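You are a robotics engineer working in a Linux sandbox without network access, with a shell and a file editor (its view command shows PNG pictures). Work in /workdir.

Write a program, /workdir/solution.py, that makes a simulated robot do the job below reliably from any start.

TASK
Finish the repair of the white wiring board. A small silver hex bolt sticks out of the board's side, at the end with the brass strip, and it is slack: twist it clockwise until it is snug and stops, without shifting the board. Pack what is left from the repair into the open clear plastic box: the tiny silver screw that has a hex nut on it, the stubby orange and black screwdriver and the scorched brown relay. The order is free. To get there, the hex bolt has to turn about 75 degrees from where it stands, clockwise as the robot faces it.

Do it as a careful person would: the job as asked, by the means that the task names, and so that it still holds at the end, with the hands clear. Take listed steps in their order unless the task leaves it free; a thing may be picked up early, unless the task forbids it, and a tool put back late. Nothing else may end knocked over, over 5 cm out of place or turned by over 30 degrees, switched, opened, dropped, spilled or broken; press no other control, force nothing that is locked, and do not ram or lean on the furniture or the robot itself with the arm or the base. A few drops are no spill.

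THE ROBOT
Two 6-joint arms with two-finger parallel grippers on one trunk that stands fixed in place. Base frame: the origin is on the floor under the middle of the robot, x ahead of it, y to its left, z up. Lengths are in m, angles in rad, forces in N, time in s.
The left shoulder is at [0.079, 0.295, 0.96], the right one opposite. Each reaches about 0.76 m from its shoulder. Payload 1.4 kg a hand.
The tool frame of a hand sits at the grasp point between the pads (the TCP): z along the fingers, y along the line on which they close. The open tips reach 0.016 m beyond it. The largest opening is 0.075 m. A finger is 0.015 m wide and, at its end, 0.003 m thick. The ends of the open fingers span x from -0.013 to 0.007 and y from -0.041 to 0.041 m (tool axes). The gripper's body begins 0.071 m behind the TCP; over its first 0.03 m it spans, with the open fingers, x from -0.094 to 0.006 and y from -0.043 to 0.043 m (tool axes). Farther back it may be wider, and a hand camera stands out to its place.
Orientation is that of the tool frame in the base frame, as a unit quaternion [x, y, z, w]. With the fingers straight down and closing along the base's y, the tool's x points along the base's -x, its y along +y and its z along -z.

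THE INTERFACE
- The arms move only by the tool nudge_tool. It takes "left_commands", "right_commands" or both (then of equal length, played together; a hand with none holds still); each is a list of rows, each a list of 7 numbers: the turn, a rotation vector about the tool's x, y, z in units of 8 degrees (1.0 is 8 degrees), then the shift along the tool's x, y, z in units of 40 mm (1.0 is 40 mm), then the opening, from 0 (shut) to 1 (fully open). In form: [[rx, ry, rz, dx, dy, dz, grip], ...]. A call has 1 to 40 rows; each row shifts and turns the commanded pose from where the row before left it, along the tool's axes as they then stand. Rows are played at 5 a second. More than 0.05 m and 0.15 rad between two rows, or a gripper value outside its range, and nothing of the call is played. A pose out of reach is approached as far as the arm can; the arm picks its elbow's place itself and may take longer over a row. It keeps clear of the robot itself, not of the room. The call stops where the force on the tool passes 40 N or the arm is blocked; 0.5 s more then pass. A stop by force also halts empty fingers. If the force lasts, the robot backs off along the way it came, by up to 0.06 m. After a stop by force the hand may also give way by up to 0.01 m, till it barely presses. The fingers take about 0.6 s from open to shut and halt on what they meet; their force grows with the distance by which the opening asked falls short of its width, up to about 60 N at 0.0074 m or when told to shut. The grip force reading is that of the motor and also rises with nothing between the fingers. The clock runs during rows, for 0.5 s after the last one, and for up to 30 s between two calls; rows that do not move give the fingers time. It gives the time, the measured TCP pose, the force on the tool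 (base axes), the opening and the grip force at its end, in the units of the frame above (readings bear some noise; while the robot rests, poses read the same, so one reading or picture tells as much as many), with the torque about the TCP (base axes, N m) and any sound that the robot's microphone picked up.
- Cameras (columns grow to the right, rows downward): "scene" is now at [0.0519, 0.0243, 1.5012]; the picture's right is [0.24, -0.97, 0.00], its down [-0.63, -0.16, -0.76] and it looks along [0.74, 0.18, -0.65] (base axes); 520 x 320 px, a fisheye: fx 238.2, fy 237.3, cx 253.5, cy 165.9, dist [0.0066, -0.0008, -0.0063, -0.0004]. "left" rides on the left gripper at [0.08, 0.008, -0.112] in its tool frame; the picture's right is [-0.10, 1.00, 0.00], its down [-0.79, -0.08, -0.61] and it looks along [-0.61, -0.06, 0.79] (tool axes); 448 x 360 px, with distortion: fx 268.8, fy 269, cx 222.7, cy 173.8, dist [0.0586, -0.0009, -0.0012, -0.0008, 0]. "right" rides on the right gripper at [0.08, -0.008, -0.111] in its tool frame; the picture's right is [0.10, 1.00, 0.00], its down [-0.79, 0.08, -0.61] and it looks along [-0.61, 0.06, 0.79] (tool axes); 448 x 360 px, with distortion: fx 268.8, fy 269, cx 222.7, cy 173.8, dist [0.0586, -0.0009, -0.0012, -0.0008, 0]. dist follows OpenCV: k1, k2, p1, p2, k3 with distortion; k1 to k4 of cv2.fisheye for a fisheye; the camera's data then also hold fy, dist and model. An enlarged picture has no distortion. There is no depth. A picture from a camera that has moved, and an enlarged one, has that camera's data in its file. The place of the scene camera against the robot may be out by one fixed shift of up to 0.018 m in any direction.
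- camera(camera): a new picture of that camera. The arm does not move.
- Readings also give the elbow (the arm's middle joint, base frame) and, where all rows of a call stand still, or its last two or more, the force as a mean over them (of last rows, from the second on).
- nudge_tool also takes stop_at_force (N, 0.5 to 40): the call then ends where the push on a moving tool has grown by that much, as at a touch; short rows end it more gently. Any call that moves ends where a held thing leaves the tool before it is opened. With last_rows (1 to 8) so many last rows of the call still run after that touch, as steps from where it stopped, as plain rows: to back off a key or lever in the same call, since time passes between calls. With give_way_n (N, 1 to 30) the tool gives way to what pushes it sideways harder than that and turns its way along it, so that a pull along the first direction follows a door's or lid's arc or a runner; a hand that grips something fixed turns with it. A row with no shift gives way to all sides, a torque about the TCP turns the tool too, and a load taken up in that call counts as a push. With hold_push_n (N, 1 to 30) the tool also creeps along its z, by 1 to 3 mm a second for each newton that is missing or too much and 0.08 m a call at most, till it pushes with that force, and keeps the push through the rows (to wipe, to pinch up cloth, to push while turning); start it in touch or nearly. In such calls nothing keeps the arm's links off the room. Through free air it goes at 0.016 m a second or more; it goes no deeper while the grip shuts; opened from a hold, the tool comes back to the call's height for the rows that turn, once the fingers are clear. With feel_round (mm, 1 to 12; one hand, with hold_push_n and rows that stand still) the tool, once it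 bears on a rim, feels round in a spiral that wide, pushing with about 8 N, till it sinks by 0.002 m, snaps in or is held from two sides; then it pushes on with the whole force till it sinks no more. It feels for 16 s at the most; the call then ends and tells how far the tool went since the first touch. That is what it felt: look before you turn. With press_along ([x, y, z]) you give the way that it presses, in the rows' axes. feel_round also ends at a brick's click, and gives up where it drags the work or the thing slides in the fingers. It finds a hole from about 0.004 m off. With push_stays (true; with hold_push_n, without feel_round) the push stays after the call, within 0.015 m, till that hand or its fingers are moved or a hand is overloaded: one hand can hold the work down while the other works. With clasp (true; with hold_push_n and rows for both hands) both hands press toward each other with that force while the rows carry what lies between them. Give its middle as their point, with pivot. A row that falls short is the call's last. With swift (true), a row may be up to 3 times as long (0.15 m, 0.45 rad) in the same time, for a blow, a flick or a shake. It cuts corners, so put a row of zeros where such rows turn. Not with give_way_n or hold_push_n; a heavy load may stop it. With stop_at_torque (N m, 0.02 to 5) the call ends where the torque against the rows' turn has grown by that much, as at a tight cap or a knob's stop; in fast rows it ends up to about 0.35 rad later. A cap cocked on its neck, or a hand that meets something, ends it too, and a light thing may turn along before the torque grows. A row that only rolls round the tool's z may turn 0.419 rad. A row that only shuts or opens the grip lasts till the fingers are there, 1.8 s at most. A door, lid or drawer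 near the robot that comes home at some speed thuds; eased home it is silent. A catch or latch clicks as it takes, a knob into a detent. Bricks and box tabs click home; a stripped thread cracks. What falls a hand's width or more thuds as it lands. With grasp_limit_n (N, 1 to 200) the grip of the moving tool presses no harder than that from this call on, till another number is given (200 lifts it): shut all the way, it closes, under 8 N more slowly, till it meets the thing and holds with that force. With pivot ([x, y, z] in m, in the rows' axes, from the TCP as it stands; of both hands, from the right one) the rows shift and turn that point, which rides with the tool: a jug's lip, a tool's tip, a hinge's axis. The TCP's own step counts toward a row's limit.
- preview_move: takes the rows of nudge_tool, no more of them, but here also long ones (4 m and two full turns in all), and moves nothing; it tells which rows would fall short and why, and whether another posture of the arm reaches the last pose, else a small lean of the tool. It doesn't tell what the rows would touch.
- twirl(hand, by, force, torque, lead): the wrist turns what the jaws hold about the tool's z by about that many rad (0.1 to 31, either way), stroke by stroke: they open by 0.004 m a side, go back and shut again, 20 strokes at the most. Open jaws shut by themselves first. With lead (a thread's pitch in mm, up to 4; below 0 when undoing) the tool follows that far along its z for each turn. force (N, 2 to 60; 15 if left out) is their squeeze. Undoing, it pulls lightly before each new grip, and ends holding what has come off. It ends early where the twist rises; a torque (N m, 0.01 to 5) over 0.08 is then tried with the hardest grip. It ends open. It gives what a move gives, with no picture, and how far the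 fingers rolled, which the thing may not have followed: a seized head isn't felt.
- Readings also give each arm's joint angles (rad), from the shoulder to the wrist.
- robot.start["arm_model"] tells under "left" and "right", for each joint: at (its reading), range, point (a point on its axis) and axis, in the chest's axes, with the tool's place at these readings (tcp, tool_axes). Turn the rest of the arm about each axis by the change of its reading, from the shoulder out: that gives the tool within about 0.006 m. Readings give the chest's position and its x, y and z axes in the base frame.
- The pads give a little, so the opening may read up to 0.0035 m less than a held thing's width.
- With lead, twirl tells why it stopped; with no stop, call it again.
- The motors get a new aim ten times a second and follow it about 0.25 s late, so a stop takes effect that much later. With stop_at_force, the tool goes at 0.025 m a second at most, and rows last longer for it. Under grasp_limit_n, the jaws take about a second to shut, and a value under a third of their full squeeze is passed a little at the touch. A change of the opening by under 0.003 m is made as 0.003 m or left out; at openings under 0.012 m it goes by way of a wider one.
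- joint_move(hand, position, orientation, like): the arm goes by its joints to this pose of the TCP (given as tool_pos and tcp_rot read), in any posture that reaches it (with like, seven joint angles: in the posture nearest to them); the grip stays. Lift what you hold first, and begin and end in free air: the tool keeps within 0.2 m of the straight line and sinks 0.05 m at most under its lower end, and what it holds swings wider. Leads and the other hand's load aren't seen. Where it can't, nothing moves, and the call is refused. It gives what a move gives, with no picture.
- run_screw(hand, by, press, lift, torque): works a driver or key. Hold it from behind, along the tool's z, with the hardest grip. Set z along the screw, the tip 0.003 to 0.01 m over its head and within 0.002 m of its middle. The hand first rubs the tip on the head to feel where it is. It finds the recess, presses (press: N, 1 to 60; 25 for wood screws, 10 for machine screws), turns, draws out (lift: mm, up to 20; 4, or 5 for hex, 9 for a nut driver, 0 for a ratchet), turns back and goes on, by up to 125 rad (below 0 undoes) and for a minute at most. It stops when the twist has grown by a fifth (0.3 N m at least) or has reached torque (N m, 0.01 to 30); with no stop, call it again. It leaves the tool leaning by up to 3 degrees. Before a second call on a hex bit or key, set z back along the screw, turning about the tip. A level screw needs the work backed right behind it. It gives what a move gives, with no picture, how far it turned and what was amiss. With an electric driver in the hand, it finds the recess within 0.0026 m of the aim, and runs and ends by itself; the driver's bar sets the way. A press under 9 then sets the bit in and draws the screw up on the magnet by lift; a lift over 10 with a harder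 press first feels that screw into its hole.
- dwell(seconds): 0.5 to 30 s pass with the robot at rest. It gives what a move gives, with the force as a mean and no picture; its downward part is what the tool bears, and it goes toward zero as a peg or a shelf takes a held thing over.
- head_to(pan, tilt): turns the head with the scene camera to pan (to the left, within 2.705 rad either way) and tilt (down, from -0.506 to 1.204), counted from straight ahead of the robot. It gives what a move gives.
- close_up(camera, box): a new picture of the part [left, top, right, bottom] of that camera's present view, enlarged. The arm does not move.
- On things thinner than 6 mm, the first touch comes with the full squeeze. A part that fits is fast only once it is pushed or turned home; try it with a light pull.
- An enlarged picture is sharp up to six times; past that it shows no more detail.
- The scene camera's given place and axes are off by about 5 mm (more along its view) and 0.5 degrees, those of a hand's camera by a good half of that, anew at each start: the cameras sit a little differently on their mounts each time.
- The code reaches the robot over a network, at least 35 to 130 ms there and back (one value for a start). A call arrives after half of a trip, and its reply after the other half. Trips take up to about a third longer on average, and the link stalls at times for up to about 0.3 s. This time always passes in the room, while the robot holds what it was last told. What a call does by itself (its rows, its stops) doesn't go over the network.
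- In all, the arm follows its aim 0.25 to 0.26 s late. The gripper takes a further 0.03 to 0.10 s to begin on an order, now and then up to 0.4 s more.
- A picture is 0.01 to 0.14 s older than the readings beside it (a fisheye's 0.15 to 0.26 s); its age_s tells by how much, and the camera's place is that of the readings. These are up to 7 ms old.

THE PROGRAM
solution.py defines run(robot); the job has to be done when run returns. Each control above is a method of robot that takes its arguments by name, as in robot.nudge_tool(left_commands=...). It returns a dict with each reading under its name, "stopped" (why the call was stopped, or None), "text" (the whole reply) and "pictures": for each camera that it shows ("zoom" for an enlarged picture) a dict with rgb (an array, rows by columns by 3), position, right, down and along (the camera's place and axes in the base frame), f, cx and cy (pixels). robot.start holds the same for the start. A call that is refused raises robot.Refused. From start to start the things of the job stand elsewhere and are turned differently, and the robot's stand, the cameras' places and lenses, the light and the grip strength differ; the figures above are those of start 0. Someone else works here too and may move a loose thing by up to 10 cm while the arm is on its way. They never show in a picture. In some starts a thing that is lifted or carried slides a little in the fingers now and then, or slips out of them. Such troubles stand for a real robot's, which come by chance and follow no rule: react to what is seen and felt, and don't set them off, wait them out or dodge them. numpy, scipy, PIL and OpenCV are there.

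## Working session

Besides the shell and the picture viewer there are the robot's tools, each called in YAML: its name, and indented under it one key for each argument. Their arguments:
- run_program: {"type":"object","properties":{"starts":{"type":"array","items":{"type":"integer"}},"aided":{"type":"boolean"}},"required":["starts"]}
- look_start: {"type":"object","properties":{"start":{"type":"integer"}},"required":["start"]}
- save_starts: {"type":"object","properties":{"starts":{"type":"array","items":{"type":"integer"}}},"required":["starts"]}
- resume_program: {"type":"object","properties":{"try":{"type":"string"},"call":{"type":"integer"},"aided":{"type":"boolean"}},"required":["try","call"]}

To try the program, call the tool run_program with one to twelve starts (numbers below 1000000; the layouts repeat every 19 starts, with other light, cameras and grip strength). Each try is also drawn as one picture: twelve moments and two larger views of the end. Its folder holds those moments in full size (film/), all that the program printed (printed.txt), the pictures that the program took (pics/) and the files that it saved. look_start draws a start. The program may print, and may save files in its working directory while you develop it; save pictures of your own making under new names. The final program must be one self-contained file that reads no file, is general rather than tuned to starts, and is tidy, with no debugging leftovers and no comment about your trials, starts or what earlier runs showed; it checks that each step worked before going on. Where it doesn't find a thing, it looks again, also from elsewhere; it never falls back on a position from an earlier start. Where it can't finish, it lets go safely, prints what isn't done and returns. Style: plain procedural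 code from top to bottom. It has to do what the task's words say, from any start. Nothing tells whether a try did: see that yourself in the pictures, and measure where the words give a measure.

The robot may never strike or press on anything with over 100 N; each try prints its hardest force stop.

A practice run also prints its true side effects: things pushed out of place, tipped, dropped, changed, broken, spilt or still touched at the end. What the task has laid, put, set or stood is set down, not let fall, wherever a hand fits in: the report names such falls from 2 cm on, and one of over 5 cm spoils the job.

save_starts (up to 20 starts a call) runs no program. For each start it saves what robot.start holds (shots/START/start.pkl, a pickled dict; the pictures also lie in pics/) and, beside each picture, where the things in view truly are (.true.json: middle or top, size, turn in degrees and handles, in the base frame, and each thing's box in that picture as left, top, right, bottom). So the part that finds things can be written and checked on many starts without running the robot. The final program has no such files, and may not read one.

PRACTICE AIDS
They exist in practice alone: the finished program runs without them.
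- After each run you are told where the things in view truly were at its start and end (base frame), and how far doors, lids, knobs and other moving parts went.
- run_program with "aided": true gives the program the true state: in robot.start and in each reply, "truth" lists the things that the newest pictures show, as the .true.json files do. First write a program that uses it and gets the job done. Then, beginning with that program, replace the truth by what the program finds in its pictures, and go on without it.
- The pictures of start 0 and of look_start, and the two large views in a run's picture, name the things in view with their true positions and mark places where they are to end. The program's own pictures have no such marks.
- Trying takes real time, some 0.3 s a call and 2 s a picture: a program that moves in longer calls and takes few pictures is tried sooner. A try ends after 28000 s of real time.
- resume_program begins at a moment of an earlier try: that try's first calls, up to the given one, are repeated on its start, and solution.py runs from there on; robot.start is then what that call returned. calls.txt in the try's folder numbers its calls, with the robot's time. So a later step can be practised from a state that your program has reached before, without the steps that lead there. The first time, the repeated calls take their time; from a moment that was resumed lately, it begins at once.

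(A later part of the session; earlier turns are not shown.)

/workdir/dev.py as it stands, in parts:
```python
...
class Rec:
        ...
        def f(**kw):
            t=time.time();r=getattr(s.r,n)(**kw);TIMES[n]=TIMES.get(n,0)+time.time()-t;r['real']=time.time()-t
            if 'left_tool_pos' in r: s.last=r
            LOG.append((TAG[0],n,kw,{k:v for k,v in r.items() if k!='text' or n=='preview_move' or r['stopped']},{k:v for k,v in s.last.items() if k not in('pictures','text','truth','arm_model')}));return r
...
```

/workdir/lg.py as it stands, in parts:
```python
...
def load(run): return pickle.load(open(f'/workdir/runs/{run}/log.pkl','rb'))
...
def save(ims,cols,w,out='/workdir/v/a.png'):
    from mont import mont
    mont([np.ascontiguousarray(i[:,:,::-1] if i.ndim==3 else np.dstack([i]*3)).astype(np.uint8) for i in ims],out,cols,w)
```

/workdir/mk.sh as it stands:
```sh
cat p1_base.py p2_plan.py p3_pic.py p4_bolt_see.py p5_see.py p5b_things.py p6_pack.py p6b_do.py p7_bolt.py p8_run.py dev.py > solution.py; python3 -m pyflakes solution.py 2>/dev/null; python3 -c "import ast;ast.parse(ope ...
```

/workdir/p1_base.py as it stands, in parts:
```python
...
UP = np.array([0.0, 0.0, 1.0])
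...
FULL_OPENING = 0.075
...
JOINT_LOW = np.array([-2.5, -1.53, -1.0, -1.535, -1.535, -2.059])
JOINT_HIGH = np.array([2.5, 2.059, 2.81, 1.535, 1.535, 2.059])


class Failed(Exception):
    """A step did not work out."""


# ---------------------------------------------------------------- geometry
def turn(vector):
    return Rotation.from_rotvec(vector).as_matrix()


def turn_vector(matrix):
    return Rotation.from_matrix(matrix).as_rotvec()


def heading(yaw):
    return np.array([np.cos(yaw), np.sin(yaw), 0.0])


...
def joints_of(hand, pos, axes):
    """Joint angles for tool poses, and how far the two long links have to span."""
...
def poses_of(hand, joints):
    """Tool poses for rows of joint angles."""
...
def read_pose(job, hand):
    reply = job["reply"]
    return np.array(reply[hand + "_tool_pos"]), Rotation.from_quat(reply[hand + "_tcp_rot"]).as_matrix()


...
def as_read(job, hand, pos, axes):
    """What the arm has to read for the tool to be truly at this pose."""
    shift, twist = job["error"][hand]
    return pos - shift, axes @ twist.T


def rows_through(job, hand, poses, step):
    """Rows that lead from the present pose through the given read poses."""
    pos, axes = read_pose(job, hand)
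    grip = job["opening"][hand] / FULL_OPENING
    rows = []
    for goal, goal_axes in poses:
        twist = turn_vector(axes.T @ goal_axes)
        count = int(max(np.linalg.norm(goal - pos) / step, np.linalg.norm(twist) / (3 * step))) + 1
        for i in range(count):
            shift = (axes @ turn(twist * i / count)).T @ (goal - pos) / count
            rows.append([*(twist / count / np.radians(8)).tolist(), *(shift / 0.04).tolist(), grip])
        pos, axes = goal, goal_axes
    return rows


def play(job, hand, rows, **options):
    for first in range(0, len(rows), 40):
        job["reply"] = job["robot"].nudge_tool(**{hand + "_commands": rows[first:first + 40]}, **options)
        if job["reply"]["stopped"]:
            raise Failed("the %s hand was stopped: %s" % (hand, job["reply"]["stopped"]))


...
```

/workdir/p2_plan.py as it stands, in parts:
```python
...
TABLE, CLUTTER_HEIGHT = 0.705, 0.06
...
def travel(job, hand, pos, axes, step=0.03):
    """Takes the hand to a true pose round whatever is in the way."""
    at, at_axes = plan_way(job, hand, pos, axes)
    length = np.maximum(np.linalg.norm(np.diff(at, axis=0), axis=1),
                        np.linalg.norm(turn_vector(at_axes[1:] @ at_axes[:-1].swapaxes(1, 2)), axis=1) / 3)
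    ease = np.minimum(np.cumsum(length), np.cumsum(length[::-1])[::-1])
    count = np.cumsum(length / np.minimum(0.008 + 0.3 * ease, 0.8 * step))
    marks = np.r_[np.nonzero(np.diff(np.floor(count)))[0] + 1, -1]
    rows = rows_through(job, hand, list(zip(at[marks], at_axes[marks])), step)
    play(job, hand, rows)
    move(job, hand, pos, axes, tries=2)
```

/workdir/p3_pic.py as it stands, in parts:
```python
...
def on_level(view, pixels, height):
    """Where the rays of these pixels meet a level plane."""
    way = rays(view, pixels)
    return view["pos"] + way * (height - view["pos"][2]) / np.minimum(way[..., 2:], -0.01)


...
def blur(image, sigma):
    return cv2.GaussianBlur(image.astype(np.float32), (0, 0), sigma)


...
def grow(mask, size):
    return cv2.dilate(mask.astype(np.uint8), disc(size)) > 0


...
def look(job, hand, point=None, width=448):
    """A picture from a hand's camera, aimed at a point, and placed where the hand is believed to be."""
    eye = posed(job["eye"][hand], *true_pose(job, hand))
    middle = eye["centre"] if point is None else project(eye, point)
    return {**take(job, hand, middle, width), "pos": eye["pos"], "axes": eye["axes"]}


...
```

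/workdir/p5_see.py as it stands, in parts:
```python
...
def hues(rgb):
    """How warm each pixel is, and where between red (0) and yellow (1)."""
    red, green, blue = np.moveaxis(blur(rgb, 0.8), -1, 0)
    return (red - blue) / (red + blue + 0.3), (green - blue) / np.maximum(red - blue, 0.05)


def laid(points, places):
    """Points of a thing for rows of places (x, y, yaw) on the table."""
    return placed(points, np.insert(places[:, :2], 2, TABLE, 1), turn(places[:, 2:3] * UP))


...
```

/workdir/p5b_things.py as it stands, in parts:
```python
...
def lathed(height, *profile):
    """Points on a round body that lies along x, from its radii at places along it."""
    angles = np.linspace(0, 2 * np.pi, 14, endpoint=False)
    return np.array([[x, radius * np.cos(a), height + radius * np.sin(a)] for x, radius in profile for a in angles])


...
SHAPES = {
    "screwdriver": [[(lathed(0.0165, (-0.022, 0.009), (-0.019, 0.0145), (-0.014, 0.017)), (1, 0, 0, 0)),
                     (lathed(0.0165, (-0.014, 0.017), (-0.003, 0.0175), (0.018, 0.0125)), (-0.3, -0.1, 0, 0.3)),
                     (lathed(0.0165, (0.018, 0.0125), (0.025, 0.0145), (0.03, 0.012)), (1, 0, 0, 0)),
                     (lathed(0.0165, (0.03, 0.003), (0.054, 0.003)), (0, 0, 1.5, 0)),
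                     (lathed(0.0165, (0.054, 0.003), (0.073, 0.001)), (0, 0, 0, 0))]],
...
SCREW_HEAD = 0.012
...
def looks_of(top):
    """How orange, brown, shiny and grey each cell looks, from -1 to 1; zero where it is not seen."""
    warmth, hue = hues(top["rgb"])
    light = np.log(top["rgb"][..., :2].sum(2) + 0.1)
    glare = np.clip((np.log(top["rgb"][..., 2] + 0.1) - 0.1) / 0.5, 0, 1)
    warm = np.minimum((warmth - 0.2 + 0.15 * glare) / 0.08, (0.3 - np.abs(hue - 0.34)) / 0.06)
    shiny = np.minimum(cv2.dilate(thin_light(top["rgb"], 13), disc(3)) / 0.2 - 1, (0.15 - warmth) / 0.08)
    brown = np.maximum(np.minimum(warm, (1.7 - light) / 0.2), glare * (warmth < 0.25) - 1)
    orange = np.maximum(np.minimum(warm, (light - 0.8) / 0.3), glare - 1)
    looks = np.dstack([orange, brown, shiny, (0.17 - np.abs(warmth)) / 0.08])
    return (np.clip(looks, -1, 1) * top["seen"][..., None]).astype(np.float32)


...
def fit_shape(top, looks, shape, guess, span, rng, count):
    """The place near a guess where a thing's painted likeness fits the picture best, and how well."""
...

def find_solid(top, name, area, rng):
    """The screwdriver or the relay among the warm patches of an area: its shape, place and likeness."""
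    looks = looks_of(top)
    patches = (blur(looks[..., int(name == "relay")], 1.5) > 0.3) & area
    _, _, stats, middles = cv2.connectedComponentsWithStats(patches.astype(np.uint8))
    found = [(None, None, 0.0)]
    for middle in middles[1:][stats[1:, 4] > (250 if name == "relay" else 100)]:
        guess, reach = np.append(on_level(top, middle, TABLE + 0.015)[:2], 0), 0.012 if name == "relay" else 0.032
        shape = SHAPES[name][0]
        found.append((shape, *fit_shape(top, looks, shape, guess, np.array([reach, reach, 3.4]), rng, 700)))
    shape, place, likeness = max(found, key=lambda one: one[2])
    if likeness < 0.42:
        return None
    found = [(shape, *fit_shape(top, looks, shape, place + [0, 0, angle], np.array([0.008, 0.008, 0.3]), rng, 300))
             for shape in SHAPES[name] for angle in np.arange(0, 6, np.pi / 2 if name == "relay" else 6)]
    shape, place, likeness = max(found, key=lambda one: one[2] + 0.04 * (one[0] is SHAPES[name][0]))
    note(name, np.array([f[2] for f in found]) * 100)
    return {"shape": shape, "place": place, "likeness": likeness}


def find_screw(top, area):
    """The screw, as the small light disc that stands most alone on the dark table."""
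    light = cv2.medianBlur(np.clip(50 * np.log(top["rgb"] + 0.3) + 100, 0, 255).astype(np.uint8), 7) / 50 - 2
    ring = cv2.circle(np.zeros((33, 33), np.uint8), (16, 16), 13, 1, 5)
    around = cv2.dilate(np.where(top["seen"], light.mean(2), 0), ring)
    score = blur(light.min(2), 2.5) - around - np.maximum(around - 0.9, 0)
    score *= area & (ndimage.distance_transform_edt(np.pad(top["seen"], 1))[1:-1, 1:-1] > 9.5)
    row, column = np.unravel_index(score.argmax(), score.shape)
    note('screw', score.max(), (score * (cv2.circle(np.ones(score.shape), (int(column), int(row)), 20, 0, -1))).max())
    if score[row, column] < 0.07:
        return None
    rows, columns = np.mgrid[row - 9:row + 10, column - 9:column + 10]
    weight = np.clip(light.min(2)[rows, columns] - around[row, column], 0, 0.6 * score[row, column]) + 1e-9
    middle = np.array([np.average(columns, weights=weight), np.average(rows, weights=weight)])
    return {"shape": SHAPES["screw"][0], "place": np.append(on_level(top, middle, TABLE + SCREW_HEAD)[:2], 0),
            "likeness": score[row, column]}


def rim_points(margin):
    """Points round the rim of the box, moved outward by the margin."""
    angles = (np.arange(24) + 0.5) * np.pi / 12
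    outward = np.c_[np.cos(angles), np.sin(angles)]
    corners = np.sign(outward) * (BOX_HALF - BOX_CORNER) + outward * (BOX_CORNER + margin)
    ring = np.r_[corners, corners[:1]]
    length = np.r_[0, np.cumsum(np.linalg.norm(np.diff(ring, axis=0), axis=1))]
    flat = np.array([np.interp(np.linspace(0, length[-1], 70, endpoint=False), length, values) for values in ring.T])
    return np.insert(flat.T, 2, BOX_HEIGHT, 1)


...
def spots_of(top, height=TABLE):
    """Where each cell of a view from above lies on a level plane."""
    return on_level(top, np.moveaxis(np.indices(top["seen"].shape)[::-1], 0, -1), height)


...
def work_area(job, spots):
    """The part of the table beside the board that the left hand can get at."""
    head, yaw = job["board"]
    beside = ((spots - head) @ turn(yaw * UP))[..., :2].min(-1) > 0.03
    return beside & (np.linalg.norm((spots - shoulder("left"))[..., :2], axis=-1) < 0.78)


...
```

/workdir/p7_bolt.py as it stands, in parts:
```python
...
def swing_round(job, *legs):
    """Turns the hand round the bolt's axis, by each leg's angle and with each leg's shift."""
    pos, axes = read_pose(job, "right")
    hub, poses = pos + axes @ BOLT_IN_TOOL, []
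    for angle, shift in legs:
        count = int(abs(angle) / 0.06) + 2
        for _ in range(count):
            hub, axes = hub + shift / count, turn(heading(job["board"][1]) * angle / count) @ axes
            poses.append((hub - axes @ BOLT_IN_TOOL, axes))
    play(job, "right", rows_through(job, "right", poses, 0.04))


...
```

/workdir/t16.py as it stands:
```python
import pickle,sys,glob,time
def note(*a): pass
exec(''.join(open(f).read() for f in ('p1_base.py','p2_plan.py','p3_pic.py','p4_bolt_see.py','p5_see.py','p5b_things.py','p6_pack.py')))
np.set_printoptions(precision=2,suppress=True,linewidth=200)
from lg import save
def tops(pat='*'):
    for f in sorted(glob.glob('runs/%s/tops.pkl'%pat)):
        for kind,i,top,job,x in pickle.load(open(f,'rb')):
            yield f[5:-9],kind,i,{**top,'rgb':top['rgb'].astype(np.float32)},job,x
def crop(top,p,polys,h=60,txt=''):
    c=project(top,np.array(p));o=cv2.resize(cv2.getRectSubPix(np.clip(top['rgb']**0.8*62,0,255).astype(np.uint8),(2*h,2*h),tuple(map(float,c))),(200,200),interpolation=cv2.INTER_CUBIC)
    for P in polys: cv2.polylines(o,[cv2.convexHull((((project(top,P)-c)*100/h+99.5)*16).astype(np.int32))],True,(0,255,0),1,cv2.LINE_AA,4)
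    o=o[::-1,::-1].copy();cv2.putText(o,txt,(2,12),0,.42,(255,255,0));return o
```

View /workdir/v/a.png

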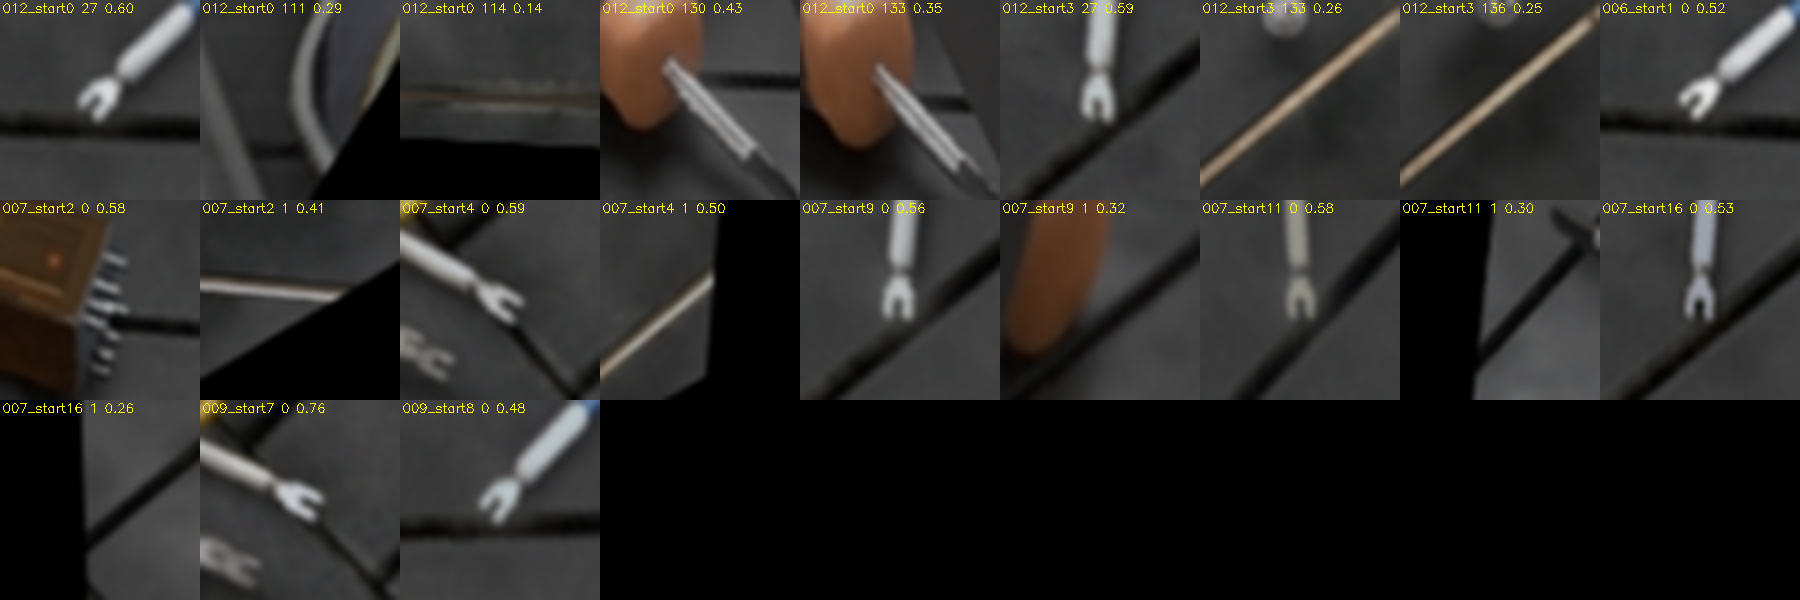

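```bash
cd /workdir && cat > t18.py <<'E'
from t16 import *
rng=np.random.default_rng(0)
def shp(a,b,c,g,k0,k1,kr,h=0.0165):
    return [(lathed(h, (-0.022, a), (-0.0195, b), (g, c)), (1, 0, 0, 0)),
            (lathed(h, (g, c), (-0.003, 0.0175), (k0, 0.0125)), (-0.3, -0.1, 0, 0.3)),
            (lathed(h, (k0, 0.0125), ((k0+k1)/2+.001, kr), (k1, 0.012)), (1, 0, 0, 0)),
            (lathed(h, (k1, 0.003), (0.054, 0.003)), (0, 0, 1.5, 0)),
            (lathed(h, (0.054, 0.003), (0.073, 0.001)), (0, 0, 0, 0))]
V=[(r,i,top,looks_of(top),job['things']['screwdriver']['place']) for r,kind,i,top,job,x in tops() if 'screwdriver' in job['things'] and (kind=='survey' and i<30 or kind=='sight' and len(x[0])==5)]
for r,d in pickle.load(open('D.pkl','rb')).items():
    X=spots_of(d['top']);f=find_solid(d['top'],'screwdriver',work_area({'board':d['board']},X),rng)
    if f and r[:3]=='007' and r!='007_start10': V+=[(r,0,d['top'],looks_of(d['top']),f['place'])]+[(r,1,h[3],looks_of(h[3]),f['place']) for h in d['hand'] if h[0].endswith('driver')]
print([(v[0][4:],v[1]) for v in V])
S={'old':(.009,.0145,.017,-.014,.018,.03,.0145),'full':(.012,.016,.0172,-.014,.018,.03,.0145),'full k+2':(.012,.016,.0172,-.014,.02,.032,.0145),'full k+4':(.012,.016,.0172,-.013,.022,.034,.0145),'full k+3 n':(.012,.016,.0172,-.013,.022,.032,.014)}
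for n,p in S.items():
    out=[fit_shape(top,lk,shp(*p),pl,np.array([.012,.012,.3]),rng,500) for r,i,top,lk,pl in V]
    print(n,np.array([o[1] for o in out]),np.mean([o[1] for o in out]).round(3))
    if n=='full k+2': save([crop(v[2],[*(o[0][:2]+.02*heading(o[0][2])[:2]),.72],[laid(q,o[0][None])[0] for q,_ in shp(*p)],65,'%.2f %.0f'%(o[1],np.degrees(o[0][2]))) for v,o in zip(V,out)],9,200)
E
python3 t18.py
```

```text
[('start0', 27), ('start0', 33), ('start0', 49), ('start0', 51), ('start0', 151), ('start0', 154), ('start3', 27), ('start3', 31), ('start3', 33), ('start3', 54), ('start3', 56), ('start2', 0), ('start2', 1), ('start4', 0), ('start4', 1), ('start9', 0), ('start9', 1), ('start11', 0), ('start11', 1), ('start16', 0), ('start16', 1)]
old [0.7404 0.4512 0.5821 0.7469 0.5879 0.7416 0.7874 0.7687 0.87   0.7191 0.8391 0.729  0.6312 0.8294 0.2584 0.4273 0.4935 0.6286 0.5785 0.6926 0.7651] 0.66
full [0.7526 0.4667 0.5953 0.7377 0.5949 0.7239 0.795  0.776  0.8791 0.7255 0.8537 0.7304 0.628  0.8315 0.2381 0.3997 0.4696 0.6065 0.5672 0.6996 0.7658] 0.659
full k+2 [0.7397 0.4531 0.5901 0.7562 0.6018 0.7305 0.7514 0.7237 0.8264 0.6771 0.8005 0.6914 0.589  0.7736 0.2649 0.4205 0.4905 0.5469 0.5281 0.6915 0.7655] 0.639
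full k+4 [0.7078 0.4327 0.5704 0.7405 0.5911 0.7387 0.6929 0.6614 0.7638 0.6126 0.7367 0.6455 0.5609 0.7142 0.2585 0.4112 0.4863 0.4984 0.5019 0.6453 0.7199] 0.604
full k+3 n [0.7187 0.4416 0.5709 0.7429 0.59   0.7327 0.7319 0.701  0.804  0.651  0.78   0.6751 0.5931 0.7622 0.2692 0.407  0.476  0.5394 0.5488 0.6699 0.743 ] 0.626
```

View /workdir/v/a.png

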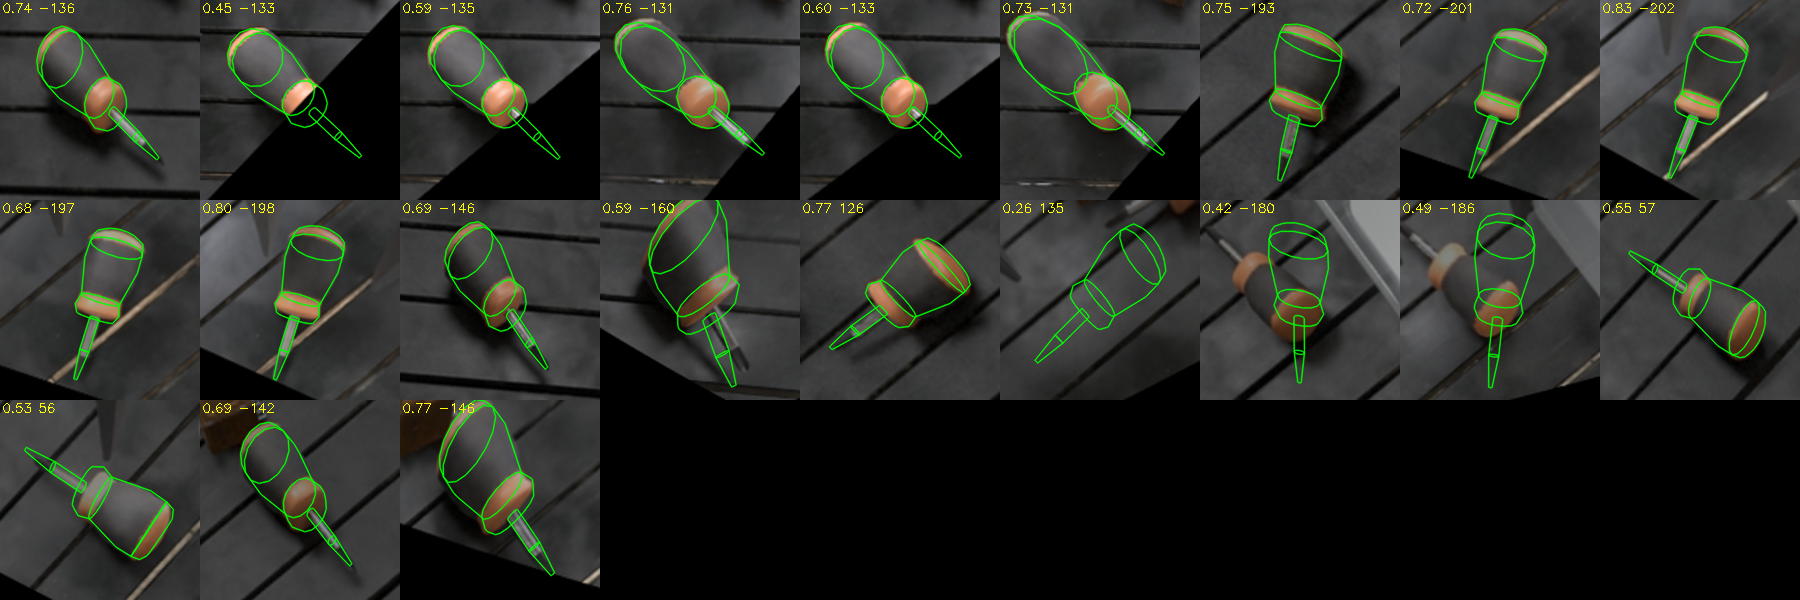

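```bash
cd /workdir && python3 - <<'E'
import pickle,glob
for f in sorted(glob.glob('runs/*/log.pkl')):
    try: L=pickle.load(open(f,'rb'))
    except Exception as e: print(f,e);continue
    for i,e in enumerate(L):
        if len(e)<4: continue
        r=e[3]
        if isinstance(r,dict) and e[1]!='start' and (r.get('stopped') or any('reach' in k for k in r)): print(f[5:17],i,e[1],(r.get('stopped') or '')[:250],[(k,v) for k,v in r.items() if 'reach' in k])
print(list(L[5][3].keys()),list(L[4][3].keys()))
E
grep -rh "out of reach" runs/*/printed.txt | head -5 | cut -c1-300
```

```text
006_start1/l 33 nudge_tool  [('right hand out of reach, approached as far as the arm can', "row 16 (row 16: the arm would meet the robot's body; short by 0.014 m and 0.052 rad)")]
006_start1/l 34 nudge_tool  [('right hand out of reach, approached as far as the arm can', "row 1 (row 1: the arm would meet the robot's body; short by 0.019 m and 0.052 rad)")]
006_start1/l 35 nudge_tool  [('right hand out of reach, approached as far as the arm can', "row 1 (row 1: the arm would meet the robot's body; short by 0.015 m and 0.052 rad)")]
006_start1/l 38 nudge_tool stopped in row 5 (right hand): the force on the tool passed its limit at 56 N (the readings are from after the stop); the commanded pose is now the measured one []
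006_start15/ 27 nudge_tool  [('right hand out of reach, approached as far as the arm can', "row 16 (row 16: the arm would meet the robot's body; short by 0.024 m and 0.052 rad)")]
006_start15/ 28 nudge_tool  [('right hand out of reach, approached as far as the arm can', "row 1 (row 1: the arm would meet the robot's body; short by 0.014 m and 0.035 rad)")]
006_start15/ 29 nudge_tool  [('right hand out of reach, approached as far as the arm can', "row 1 (row 1: the arm would meet the robot's body; short by 0.015 m and 0.035 rad)")]
006_start15/ 32 nudge_tool  [('right hand out of reach, approached as far as the arm can', "row 17 (row 17: the arm would meet the robot's body; short by 0.007 m and 0.017 rad)")]
006_start15/ 33 nudge_tool  [('right hand out of reach, approached as far as the arm can', "row 1 (row 1: the arm would meet the robot's body; short by 0.011 m and 0.035 rad)")]
006_start15/ 34 nudge_tool  [('right hand out of reach, approached as far as the arm can', "row 1 (row 1: the arm would meet the robot's body; short by 0.012 m and 0.035 rad)")]
007_start16/ 28 nudge_tool  [('right hand out of reach, approached as far as the arm can', "row 1 (row 1: the arm can't take that pose from this posture; short by 0.005 m and 0.0 rad)")]
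007_start16/ 29 nudge_tool  [('right hand out of reach, approached as far as the arm can', "row 1 (row 1: the arm can't take that pose from this posture; short by 0.004 m and 0.0 rad)")]
011_start3/l 282 nudge_tool stopped in row 3 (left hand): the force on the tool passed its limit at 40 N (the readings are from after the stop); the commanded pose is now the measured one []
012_start3/l 39 nudge_tool stopped in row 6 (left hand): the held thing left the tool; the commanded pose is now the measured one []
['stopped', '2.26 times; it has an f, cx and cy of its own', 'pictures', 'real'] ['stopped', 'time', 'left_tool_pos', 'left_tcp_rot', 'left_force', 'left_mean force', 'left_wrist_torque', 'left_grip_width', 'left_grasp_force', 'left_joint angles', 'left_elbow', 'right_tool_pos', 'right_tcp_rot', 'right_force', 'right_mean force', 'right_wrist_torque', 'right_grip_width', 'right_grasp_force', 'right_joint angles', 'right_elbow', "left joints allow a turn about the tool's z of", 'chest position', 'chest axes', 'head pan, tilt', 'pictures', 'real']
```

```bash
cd /workdir && python3 - <<'E'
import re
def sub(f,a,b,new):
    s=open(f).read();i=s.index(a);j=s.index(b,i+1) if b else len(s);open(f,'w').write(s[:i]+new+s[j:])
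def rep(f,a,b):
    s=open(f).read();assert s.count(a)==1,(f,a,s.count(a));open(f,'w').write(s.replace(a,b))
rep('p1_base.py','''JOINT_HIGH = np.array([2.5, 2.059, 2.81, 1.535, 1.535, 2.059])
''','''JOINT_HIGH = np.array([2.5, 2.059, 2.81, 1.535, 1.535, 2.059])

# By how much a joint's command has to lead it against friction and sag: backward, forward, and at the most.
LEAD_BACK = np.array([-0.002, -0.014, -0.003, -0.005, -0.003, -0.003])
LEAD_FORTH = np.array([0.001, 0.008, 0.003, 0.002, 0.003, 0.003])
LEAD_MOST = np.array([0.012, 0.035, 0.035, 0.025, 0.015, 0.015])
''')
sub('p1_base.py','def rows_through','\n\nZZZ' if False else None,'''def steer(job, hand, poses, step, rest=0, **options):
    """Leads the hand's command through these poses, lets it rest for some rows, and keeps track of it."""
    pos, axes = job["command"][hand]
    grip = job["opening"][hand] / FULL_OPENING
    rows = []
    for goal, goal_axes in poses:
        twist = turn_vector(axes.T @ goal_axes)
        count = int(max(np.linalg.norm(goal - pos) / step, np.linalg.norm(twist) / (3 * step))) + 1
        for i in range(count):
            shift = (axes @ turn(twist * i / count)).T @ (goal - pos) / count
            rows.append([*(twist / count / np.radians(8)).tolist(), *(shift / 0.04).tolist(), grip])
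        pos, axes = goal, goal_axes
    rows += [[0, 0, 0, 0, 0, 0, grip]] * rest
    job["command"][hand] = pos, axes
    for first in range(0, len(rows), 40):
        job["reply"] = reply = job["robot"].nudge_tool(**{hand + "_commands": rows[first:first + 40]}, **options)
        if reply["stopped"] or any("out of reach" in key for key in reply):
            job["command"][hand] = read_pose(job, hand)
        if reply["stopped"] or any("out of reach" in key for key in reply) and rows[first + 40:]:
            raise Failed("the %s hand was stopped: %s" % (hand, reply["stopped"] or "out of reach"))


def move(job, hand, pos, axes, within=0.003, tries=3, step=0.02):
    """Goes straight to a true pose, with each joint's command leading it by what its friction takes."""
    goal, goal_axes = as_read(job, hand, pos, axes)
    wanted = joints_of(hand, goal, goal_axes)[0]
    for _ in range(tries):
        now = joints_of(hand, *read_pose(job, hand))[0]
        lead = np.clip(joints_of(hand, *job["command"][hand])[0] - now, -LEAD_MOST, LEAD_MOST)
        lead = np.where(wanted - now > 0.004, np.maximum(lead, LEAD_FORTH), lead)
        lead = np.where(wanted - now < -0.004, np.minimum(lead, LEAD_BACK), lead)
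        steer(job, hand, zip(*poses_of(hand, (wanted + lead)[None])), step, rest=3)
        at, at_axes = read_pose(job, hand)
        note_move(job, hand, goal, wanted, now, lead)
        if np.linalg.norm(at - goal) < within and np.linalg.norm(turn_vector(at_axes.T @ goal_axes)) < 0.04:
            break


def set_opening(job, hand, width, **options):
    """Opens or shuts the fingers; gives the opening that they reach."""
    job["opening"][hand] = float(np.clip(width, 0, FULL_OPENING))
    steer(job, hand, [], 0, rest=2, **options)
    return job["reply"][hand + "_grip_width"]
''')
rep('p2_plan.py','''    rows = rows_through(job, hand, list(zip(at[marks], at_axes[marks])), step)
    play(job, hand, rows)
    move(job, hand, pos, axes, tries=2)
''','''    steer(job, hand, zip(at[marks], at_axes[marks]), step, rest=2)
''')
rep('p7_bolt.py','''    pos, axes = read_pose(job, "right")
    hub''','''    pos, axes = job["command"]["right"]
    hub''')
rep('p7_bolt.py','''play(job, "right", rows_through(job, "right", poses, 0.04))''','''steer(job, "right", poses, 0.04)''')
rep('p5b_things.py','(-0.022, 0.009), (-0.019, 0.0145), (-0.014, 0.017))','(-0.022, 0.011), (-0.0195, 0.0155), (-0.014, 0.017))')
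rep('p5b_things.py','''    return (np.clip(looks, -1, 1) * top["seen"][..., None]).astype(np.float32)''','''    blue = np.clip((-0.25 - warmth) / 0.05, 0, 4)[..., None] * [0, 0, 0, 1]
    return ((np.clip(looks, -1, 1) - blue) * top["seen"][..., None]).astype(np.float32)''')
sub('p5b_things.py','def find_solid','def rim_points','''def find_solid(top, name, area, rng):
    """The screwdriver or the relay among the warm patches of an area: its shape, place and likeness."""
    looks, shapes = looks_of(top), SHAPES[name]
    patches = (blur(looks[..., int(name == "relay")], 1.5) > 0.3) & area
    _, _, stats, middles = cv2.connectedComponentsWithStats(patches.astype(np.uint8))
    spots = on_level(top, middles[1:][stats[1:, 4] > (250 if name == "relay" else 100)], TABLE + 0.018)
    anchors = [points[:, 0].mean() for points, look in shapes[0] if max(look[:2]) > 0]
    rough = [fit_shape(top, looks, shapes[0], spot * [1, 1, 0] - anchor * heading(yaw) + yaw * UP,
                       np.array([0.009, 0.009, 0.45]), rng, 48)
             for spot in spots for anchor in anchors for yaw in np.arange(8) * np.pi / 4]
    rough = [place for place, likeness in sorted(rough, key=lambda fit: -fit[1]) if likeness > 0.25]
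    guesses = rough[:3] if name == "screwdriver" else [place + k * np.pi / 2 * UP for place in rough[:1] for k in range(4)]
    found = [(shape, *fit_shape(top, looks, shape, guess, np.array([0.008, 0.008, 0.3]), rng, 300))
             for shape in shapes for guess in guesses]
    shape, place, likeness = max(found, key=lambda one: one[2] + 0.04 * (one[0] is shapes[0]), default=(None, None, 0))
    note(name, np.array([f[2] for f in found]) * 100)
    return {"shape": shape, "place": place, "likeness": likeness} if likeness > 0.45 else None


def find_screw(top, area, alone):
    """The screw, as a small light disc with an edge all round that, if asked for, stands alone on the dark table."""
    light = np.log(blur(top["rgb"].min(2), 0.6) + 0.3)

    def shifted(by):
        return cv2.warpAffine(light, np.c_[np.eye(2), by[:2]], light.shape[::-1])

    edges = np.sort([shifted(4.2 * heading(a)) - shifted(7.5 * heading(a)) for a in np.arange(16) * np.pi / 8], 0)
    inside = ndimage.distance_transform_edt(np.pad(top["seen"], 1))[1:-1, 1:-1] > 9.5
    score = blur(edges[:8].mean(0), 0.7) * (area & inside)
    if alone:
        even = cv2.medianBlur(np.clip(50 * np.log(top["rgb"] + 0.3) + 100, 0, 255).astype(np.uint8), 7) / 50 - 2
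        ring = cv2.circle(np.zeros((33, 33), np.uint8), (16, 16), 13, 1, 5)
        around = cv2.dilate(np.where(top["seen"], even.mean(2), 0), ring)
        score *= blur(even.min(2), 2.5) - around - np.maximum(around - 0.9, 0) > alone
    row, column = np.unravel_index(score.argmax(), score.shape)
    note('screw', score.max(), (score * (cv2.circle(np.ones(score.shape), (int(column), int(row)), 20, 0, -1))).max())
    place = np.append(on_level(top, np.array([column, row]), TABLE + SCREW_HEAD)[:2], 0)
    return {"shape": SHAPES["screw"][0], "place": place, "likeness": score.max()} if score.max() > 0.2 else None


''')
E
cat > t19.py <<'E'
from t16 import *
def note(*a): print('   ',*[np.round(x).astype(int) if isinstance(x,np.ndarray) else round(float(x),2) if isinstance(x,(float,np.floating)) else x for x in a[1:]],end='')
rng=np.random.default_rng(0);ims=[]
V=[(r,i,top,job['board']) for r,kind,i,top,job,x in tops() if kind=='survey' and (i<30 or r=='012_start3')]
V+=[(r,0,d['top'],d['board']) for r,d in pickle.load(open('D.pkl','rb')).items()]
for r,i,top,board in V:
    X=spots_of(top);area=work_area({'board':board},X);t=time.time();print(r,i,end='')
    for n in sys.argv[1:]:
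        a=area
        for k in range(2):
            f=find_solid(top,n,a,rng) if n!='screw' else find_screw(top,a,0.2)
            if not f: break
            ims.append(crop(top,[*f['place'][:2],.72],[laid(q,f['place'][None])[0] for q,_ in f['shape']],70 if n!='screw' else 30,'%s %d %.2f'%(r[4:],i,f['likeness'])))
            a=a&(np.linalg.norm(X[...,:2]-f['place'][:2],axis=-1)>0.06)
    print(' %.1fs'%(time.time()-t))
save(ims,10,170)
E
python3 t19.py screwdriver
```

```text
012_start0 27 3.4s
012_start3 27 2.8s
012_start3 49 2.7s
012_start3 88 2.8s
012_start3 129 2.8s
012_start3 167 2.8s
006_start1 0 2.7s
006_start15 0 3.2s
007_start2 0 2.6s
007_start4 0 2.2s
007_start9 0 3.1s
007_start10 0 3.2s
007_start11 0 1.0s
007_start16 0 0.8s
008_start3 0 1.6s
009_start7 0 1.1s
009_start8 0 4.4s
```

View /workdir/v/a.png

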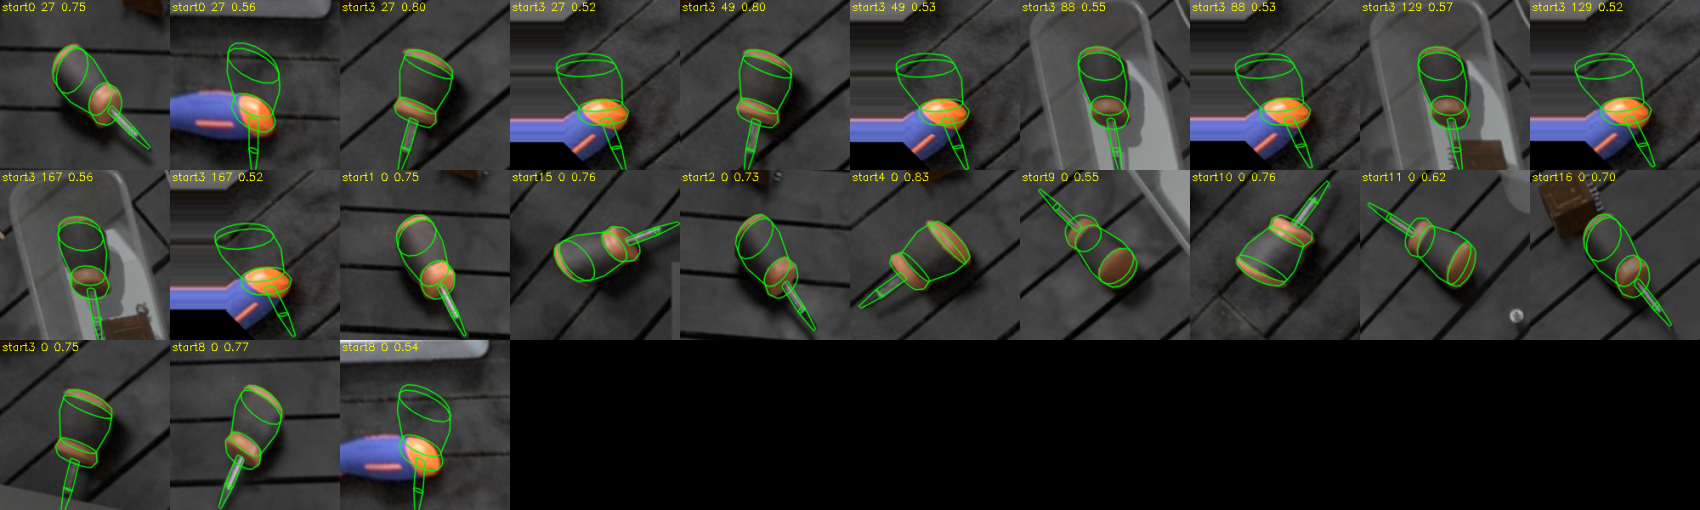

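```bash
cd /workdir && cat > ed.py <<'E'
def sub(f,a,b,new):
    s=open(f).read();i=s.index(a);j=s.index(b,i+1) if b else len(s);open(f,'w').write(s[:i]+new+s[j:])
def rep(f,a,b):
    s=open(f).read();assert s.count(a)==1,(f,a,s.count(a));open(f,'w').write(s.replace(a,b))
E
python3 - <<'E'
from ed import *
rep('p5b_things.py','''    blue = np.clip((-0.25 - warmth) / 0.05, 0, 4)[..., None] * [0, 0, 0, 1]
    return ((np.clip(looks, -1, 1) - blue) * top["seen"][..., None]).astype(np.float32)''','''    return (np.clip(looks, -1, 1) * top["seen"][..., None]).astype(np.float32)''')
rep('p5b_things.py','''    patches = (blur(looks[..., int(name == "relay")], 1.5) > 0.3) & area
''','''    blue = ~grow(hues(top["rgb"])[0] > -0.28, 9)
    patches = (blur(looks[..., int(name == "relay")], 1.5) > 0.3) & area & (ndimage.distance_transform_edt(~blue) > 40)
''')
rep('p5b_things.py','among the warm patches of an area: its shape, place and likeness','among the warm patches of an area that are not part of something blue')
rep('p5b_things.py','if likeness > 0.45 else','if likeness > 0.42 else')
E
python3 t19.py screwdriver relay screw | cut -c1-150
```

```text
012_start0 27 5.1s
012_start3 27 4.9s
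012_start3 49 4.7s
012_start3 88 4.6s
012_start3 129 4.6s
012_start3 167 3.8s
006_start1 0 4.5s
006_start15 0 4.9s
007_start2 0 4.6s
007_start4 0 4.7s
007_start9 0 6.0s
007_start10 0 4.8s
007_start11 0 3.5s
007_start16 0 3.3s
008_start3 0 3.0s
009_start7 0 3.3s
009_start8 0 5.8s
```

View /workdir/v/a.png

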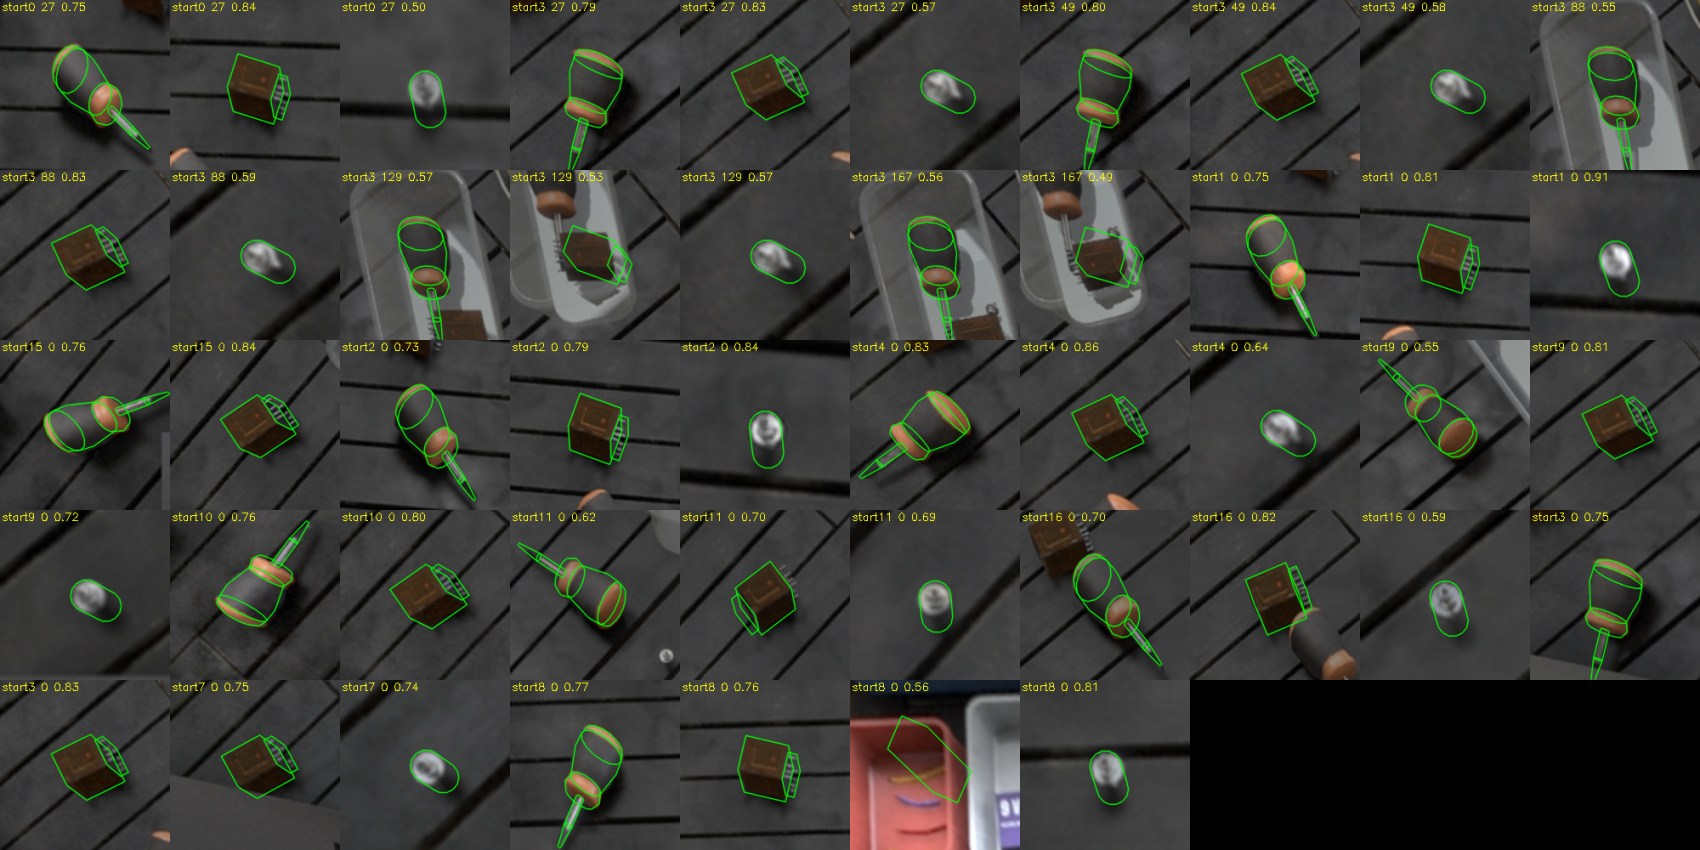

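```bash
cd /workdir && cat > t20.py <<'E'
from t16 import *
rng=np.random.default_rng(0);ims=[]
D=pickle.load(open('D.pkl','rb'))
for r in('007_start11','009_start7','007_start4'):
  d=D[r];top=d['top'];f=find_solid(top,'relay',work_area({'board':d['board']},spots_of(top)),rng)
  for top in [top]+[h[3] for h in d['hand'] if h[0].endswith('relay')]:
    lk=looks_of(top);p=[*f['place'][:2],.715]
    ims.append(crop(top,p,[],40));ims.append(crop({**top,'rgb':(lk[...,[1,2,3]]+1)*2.5},p,[],40))
    for sh in SHAPES['relay'][:2]:
      for k in range(4):
        pl,l=fit_shape(top,lk,sh,f['place']+k*np.pi/2*UP,np.array([.01,.01,.3]),rng,400)
        ims.append(crop(top,p,[laid(q,pl[None])[0] for q,_ in sh],40,'%.2f %.0f'%(l,np.degrees(pl[2]))))
save(ims,10,170)
E
python3 t20.py
```

```text
(no output)
```

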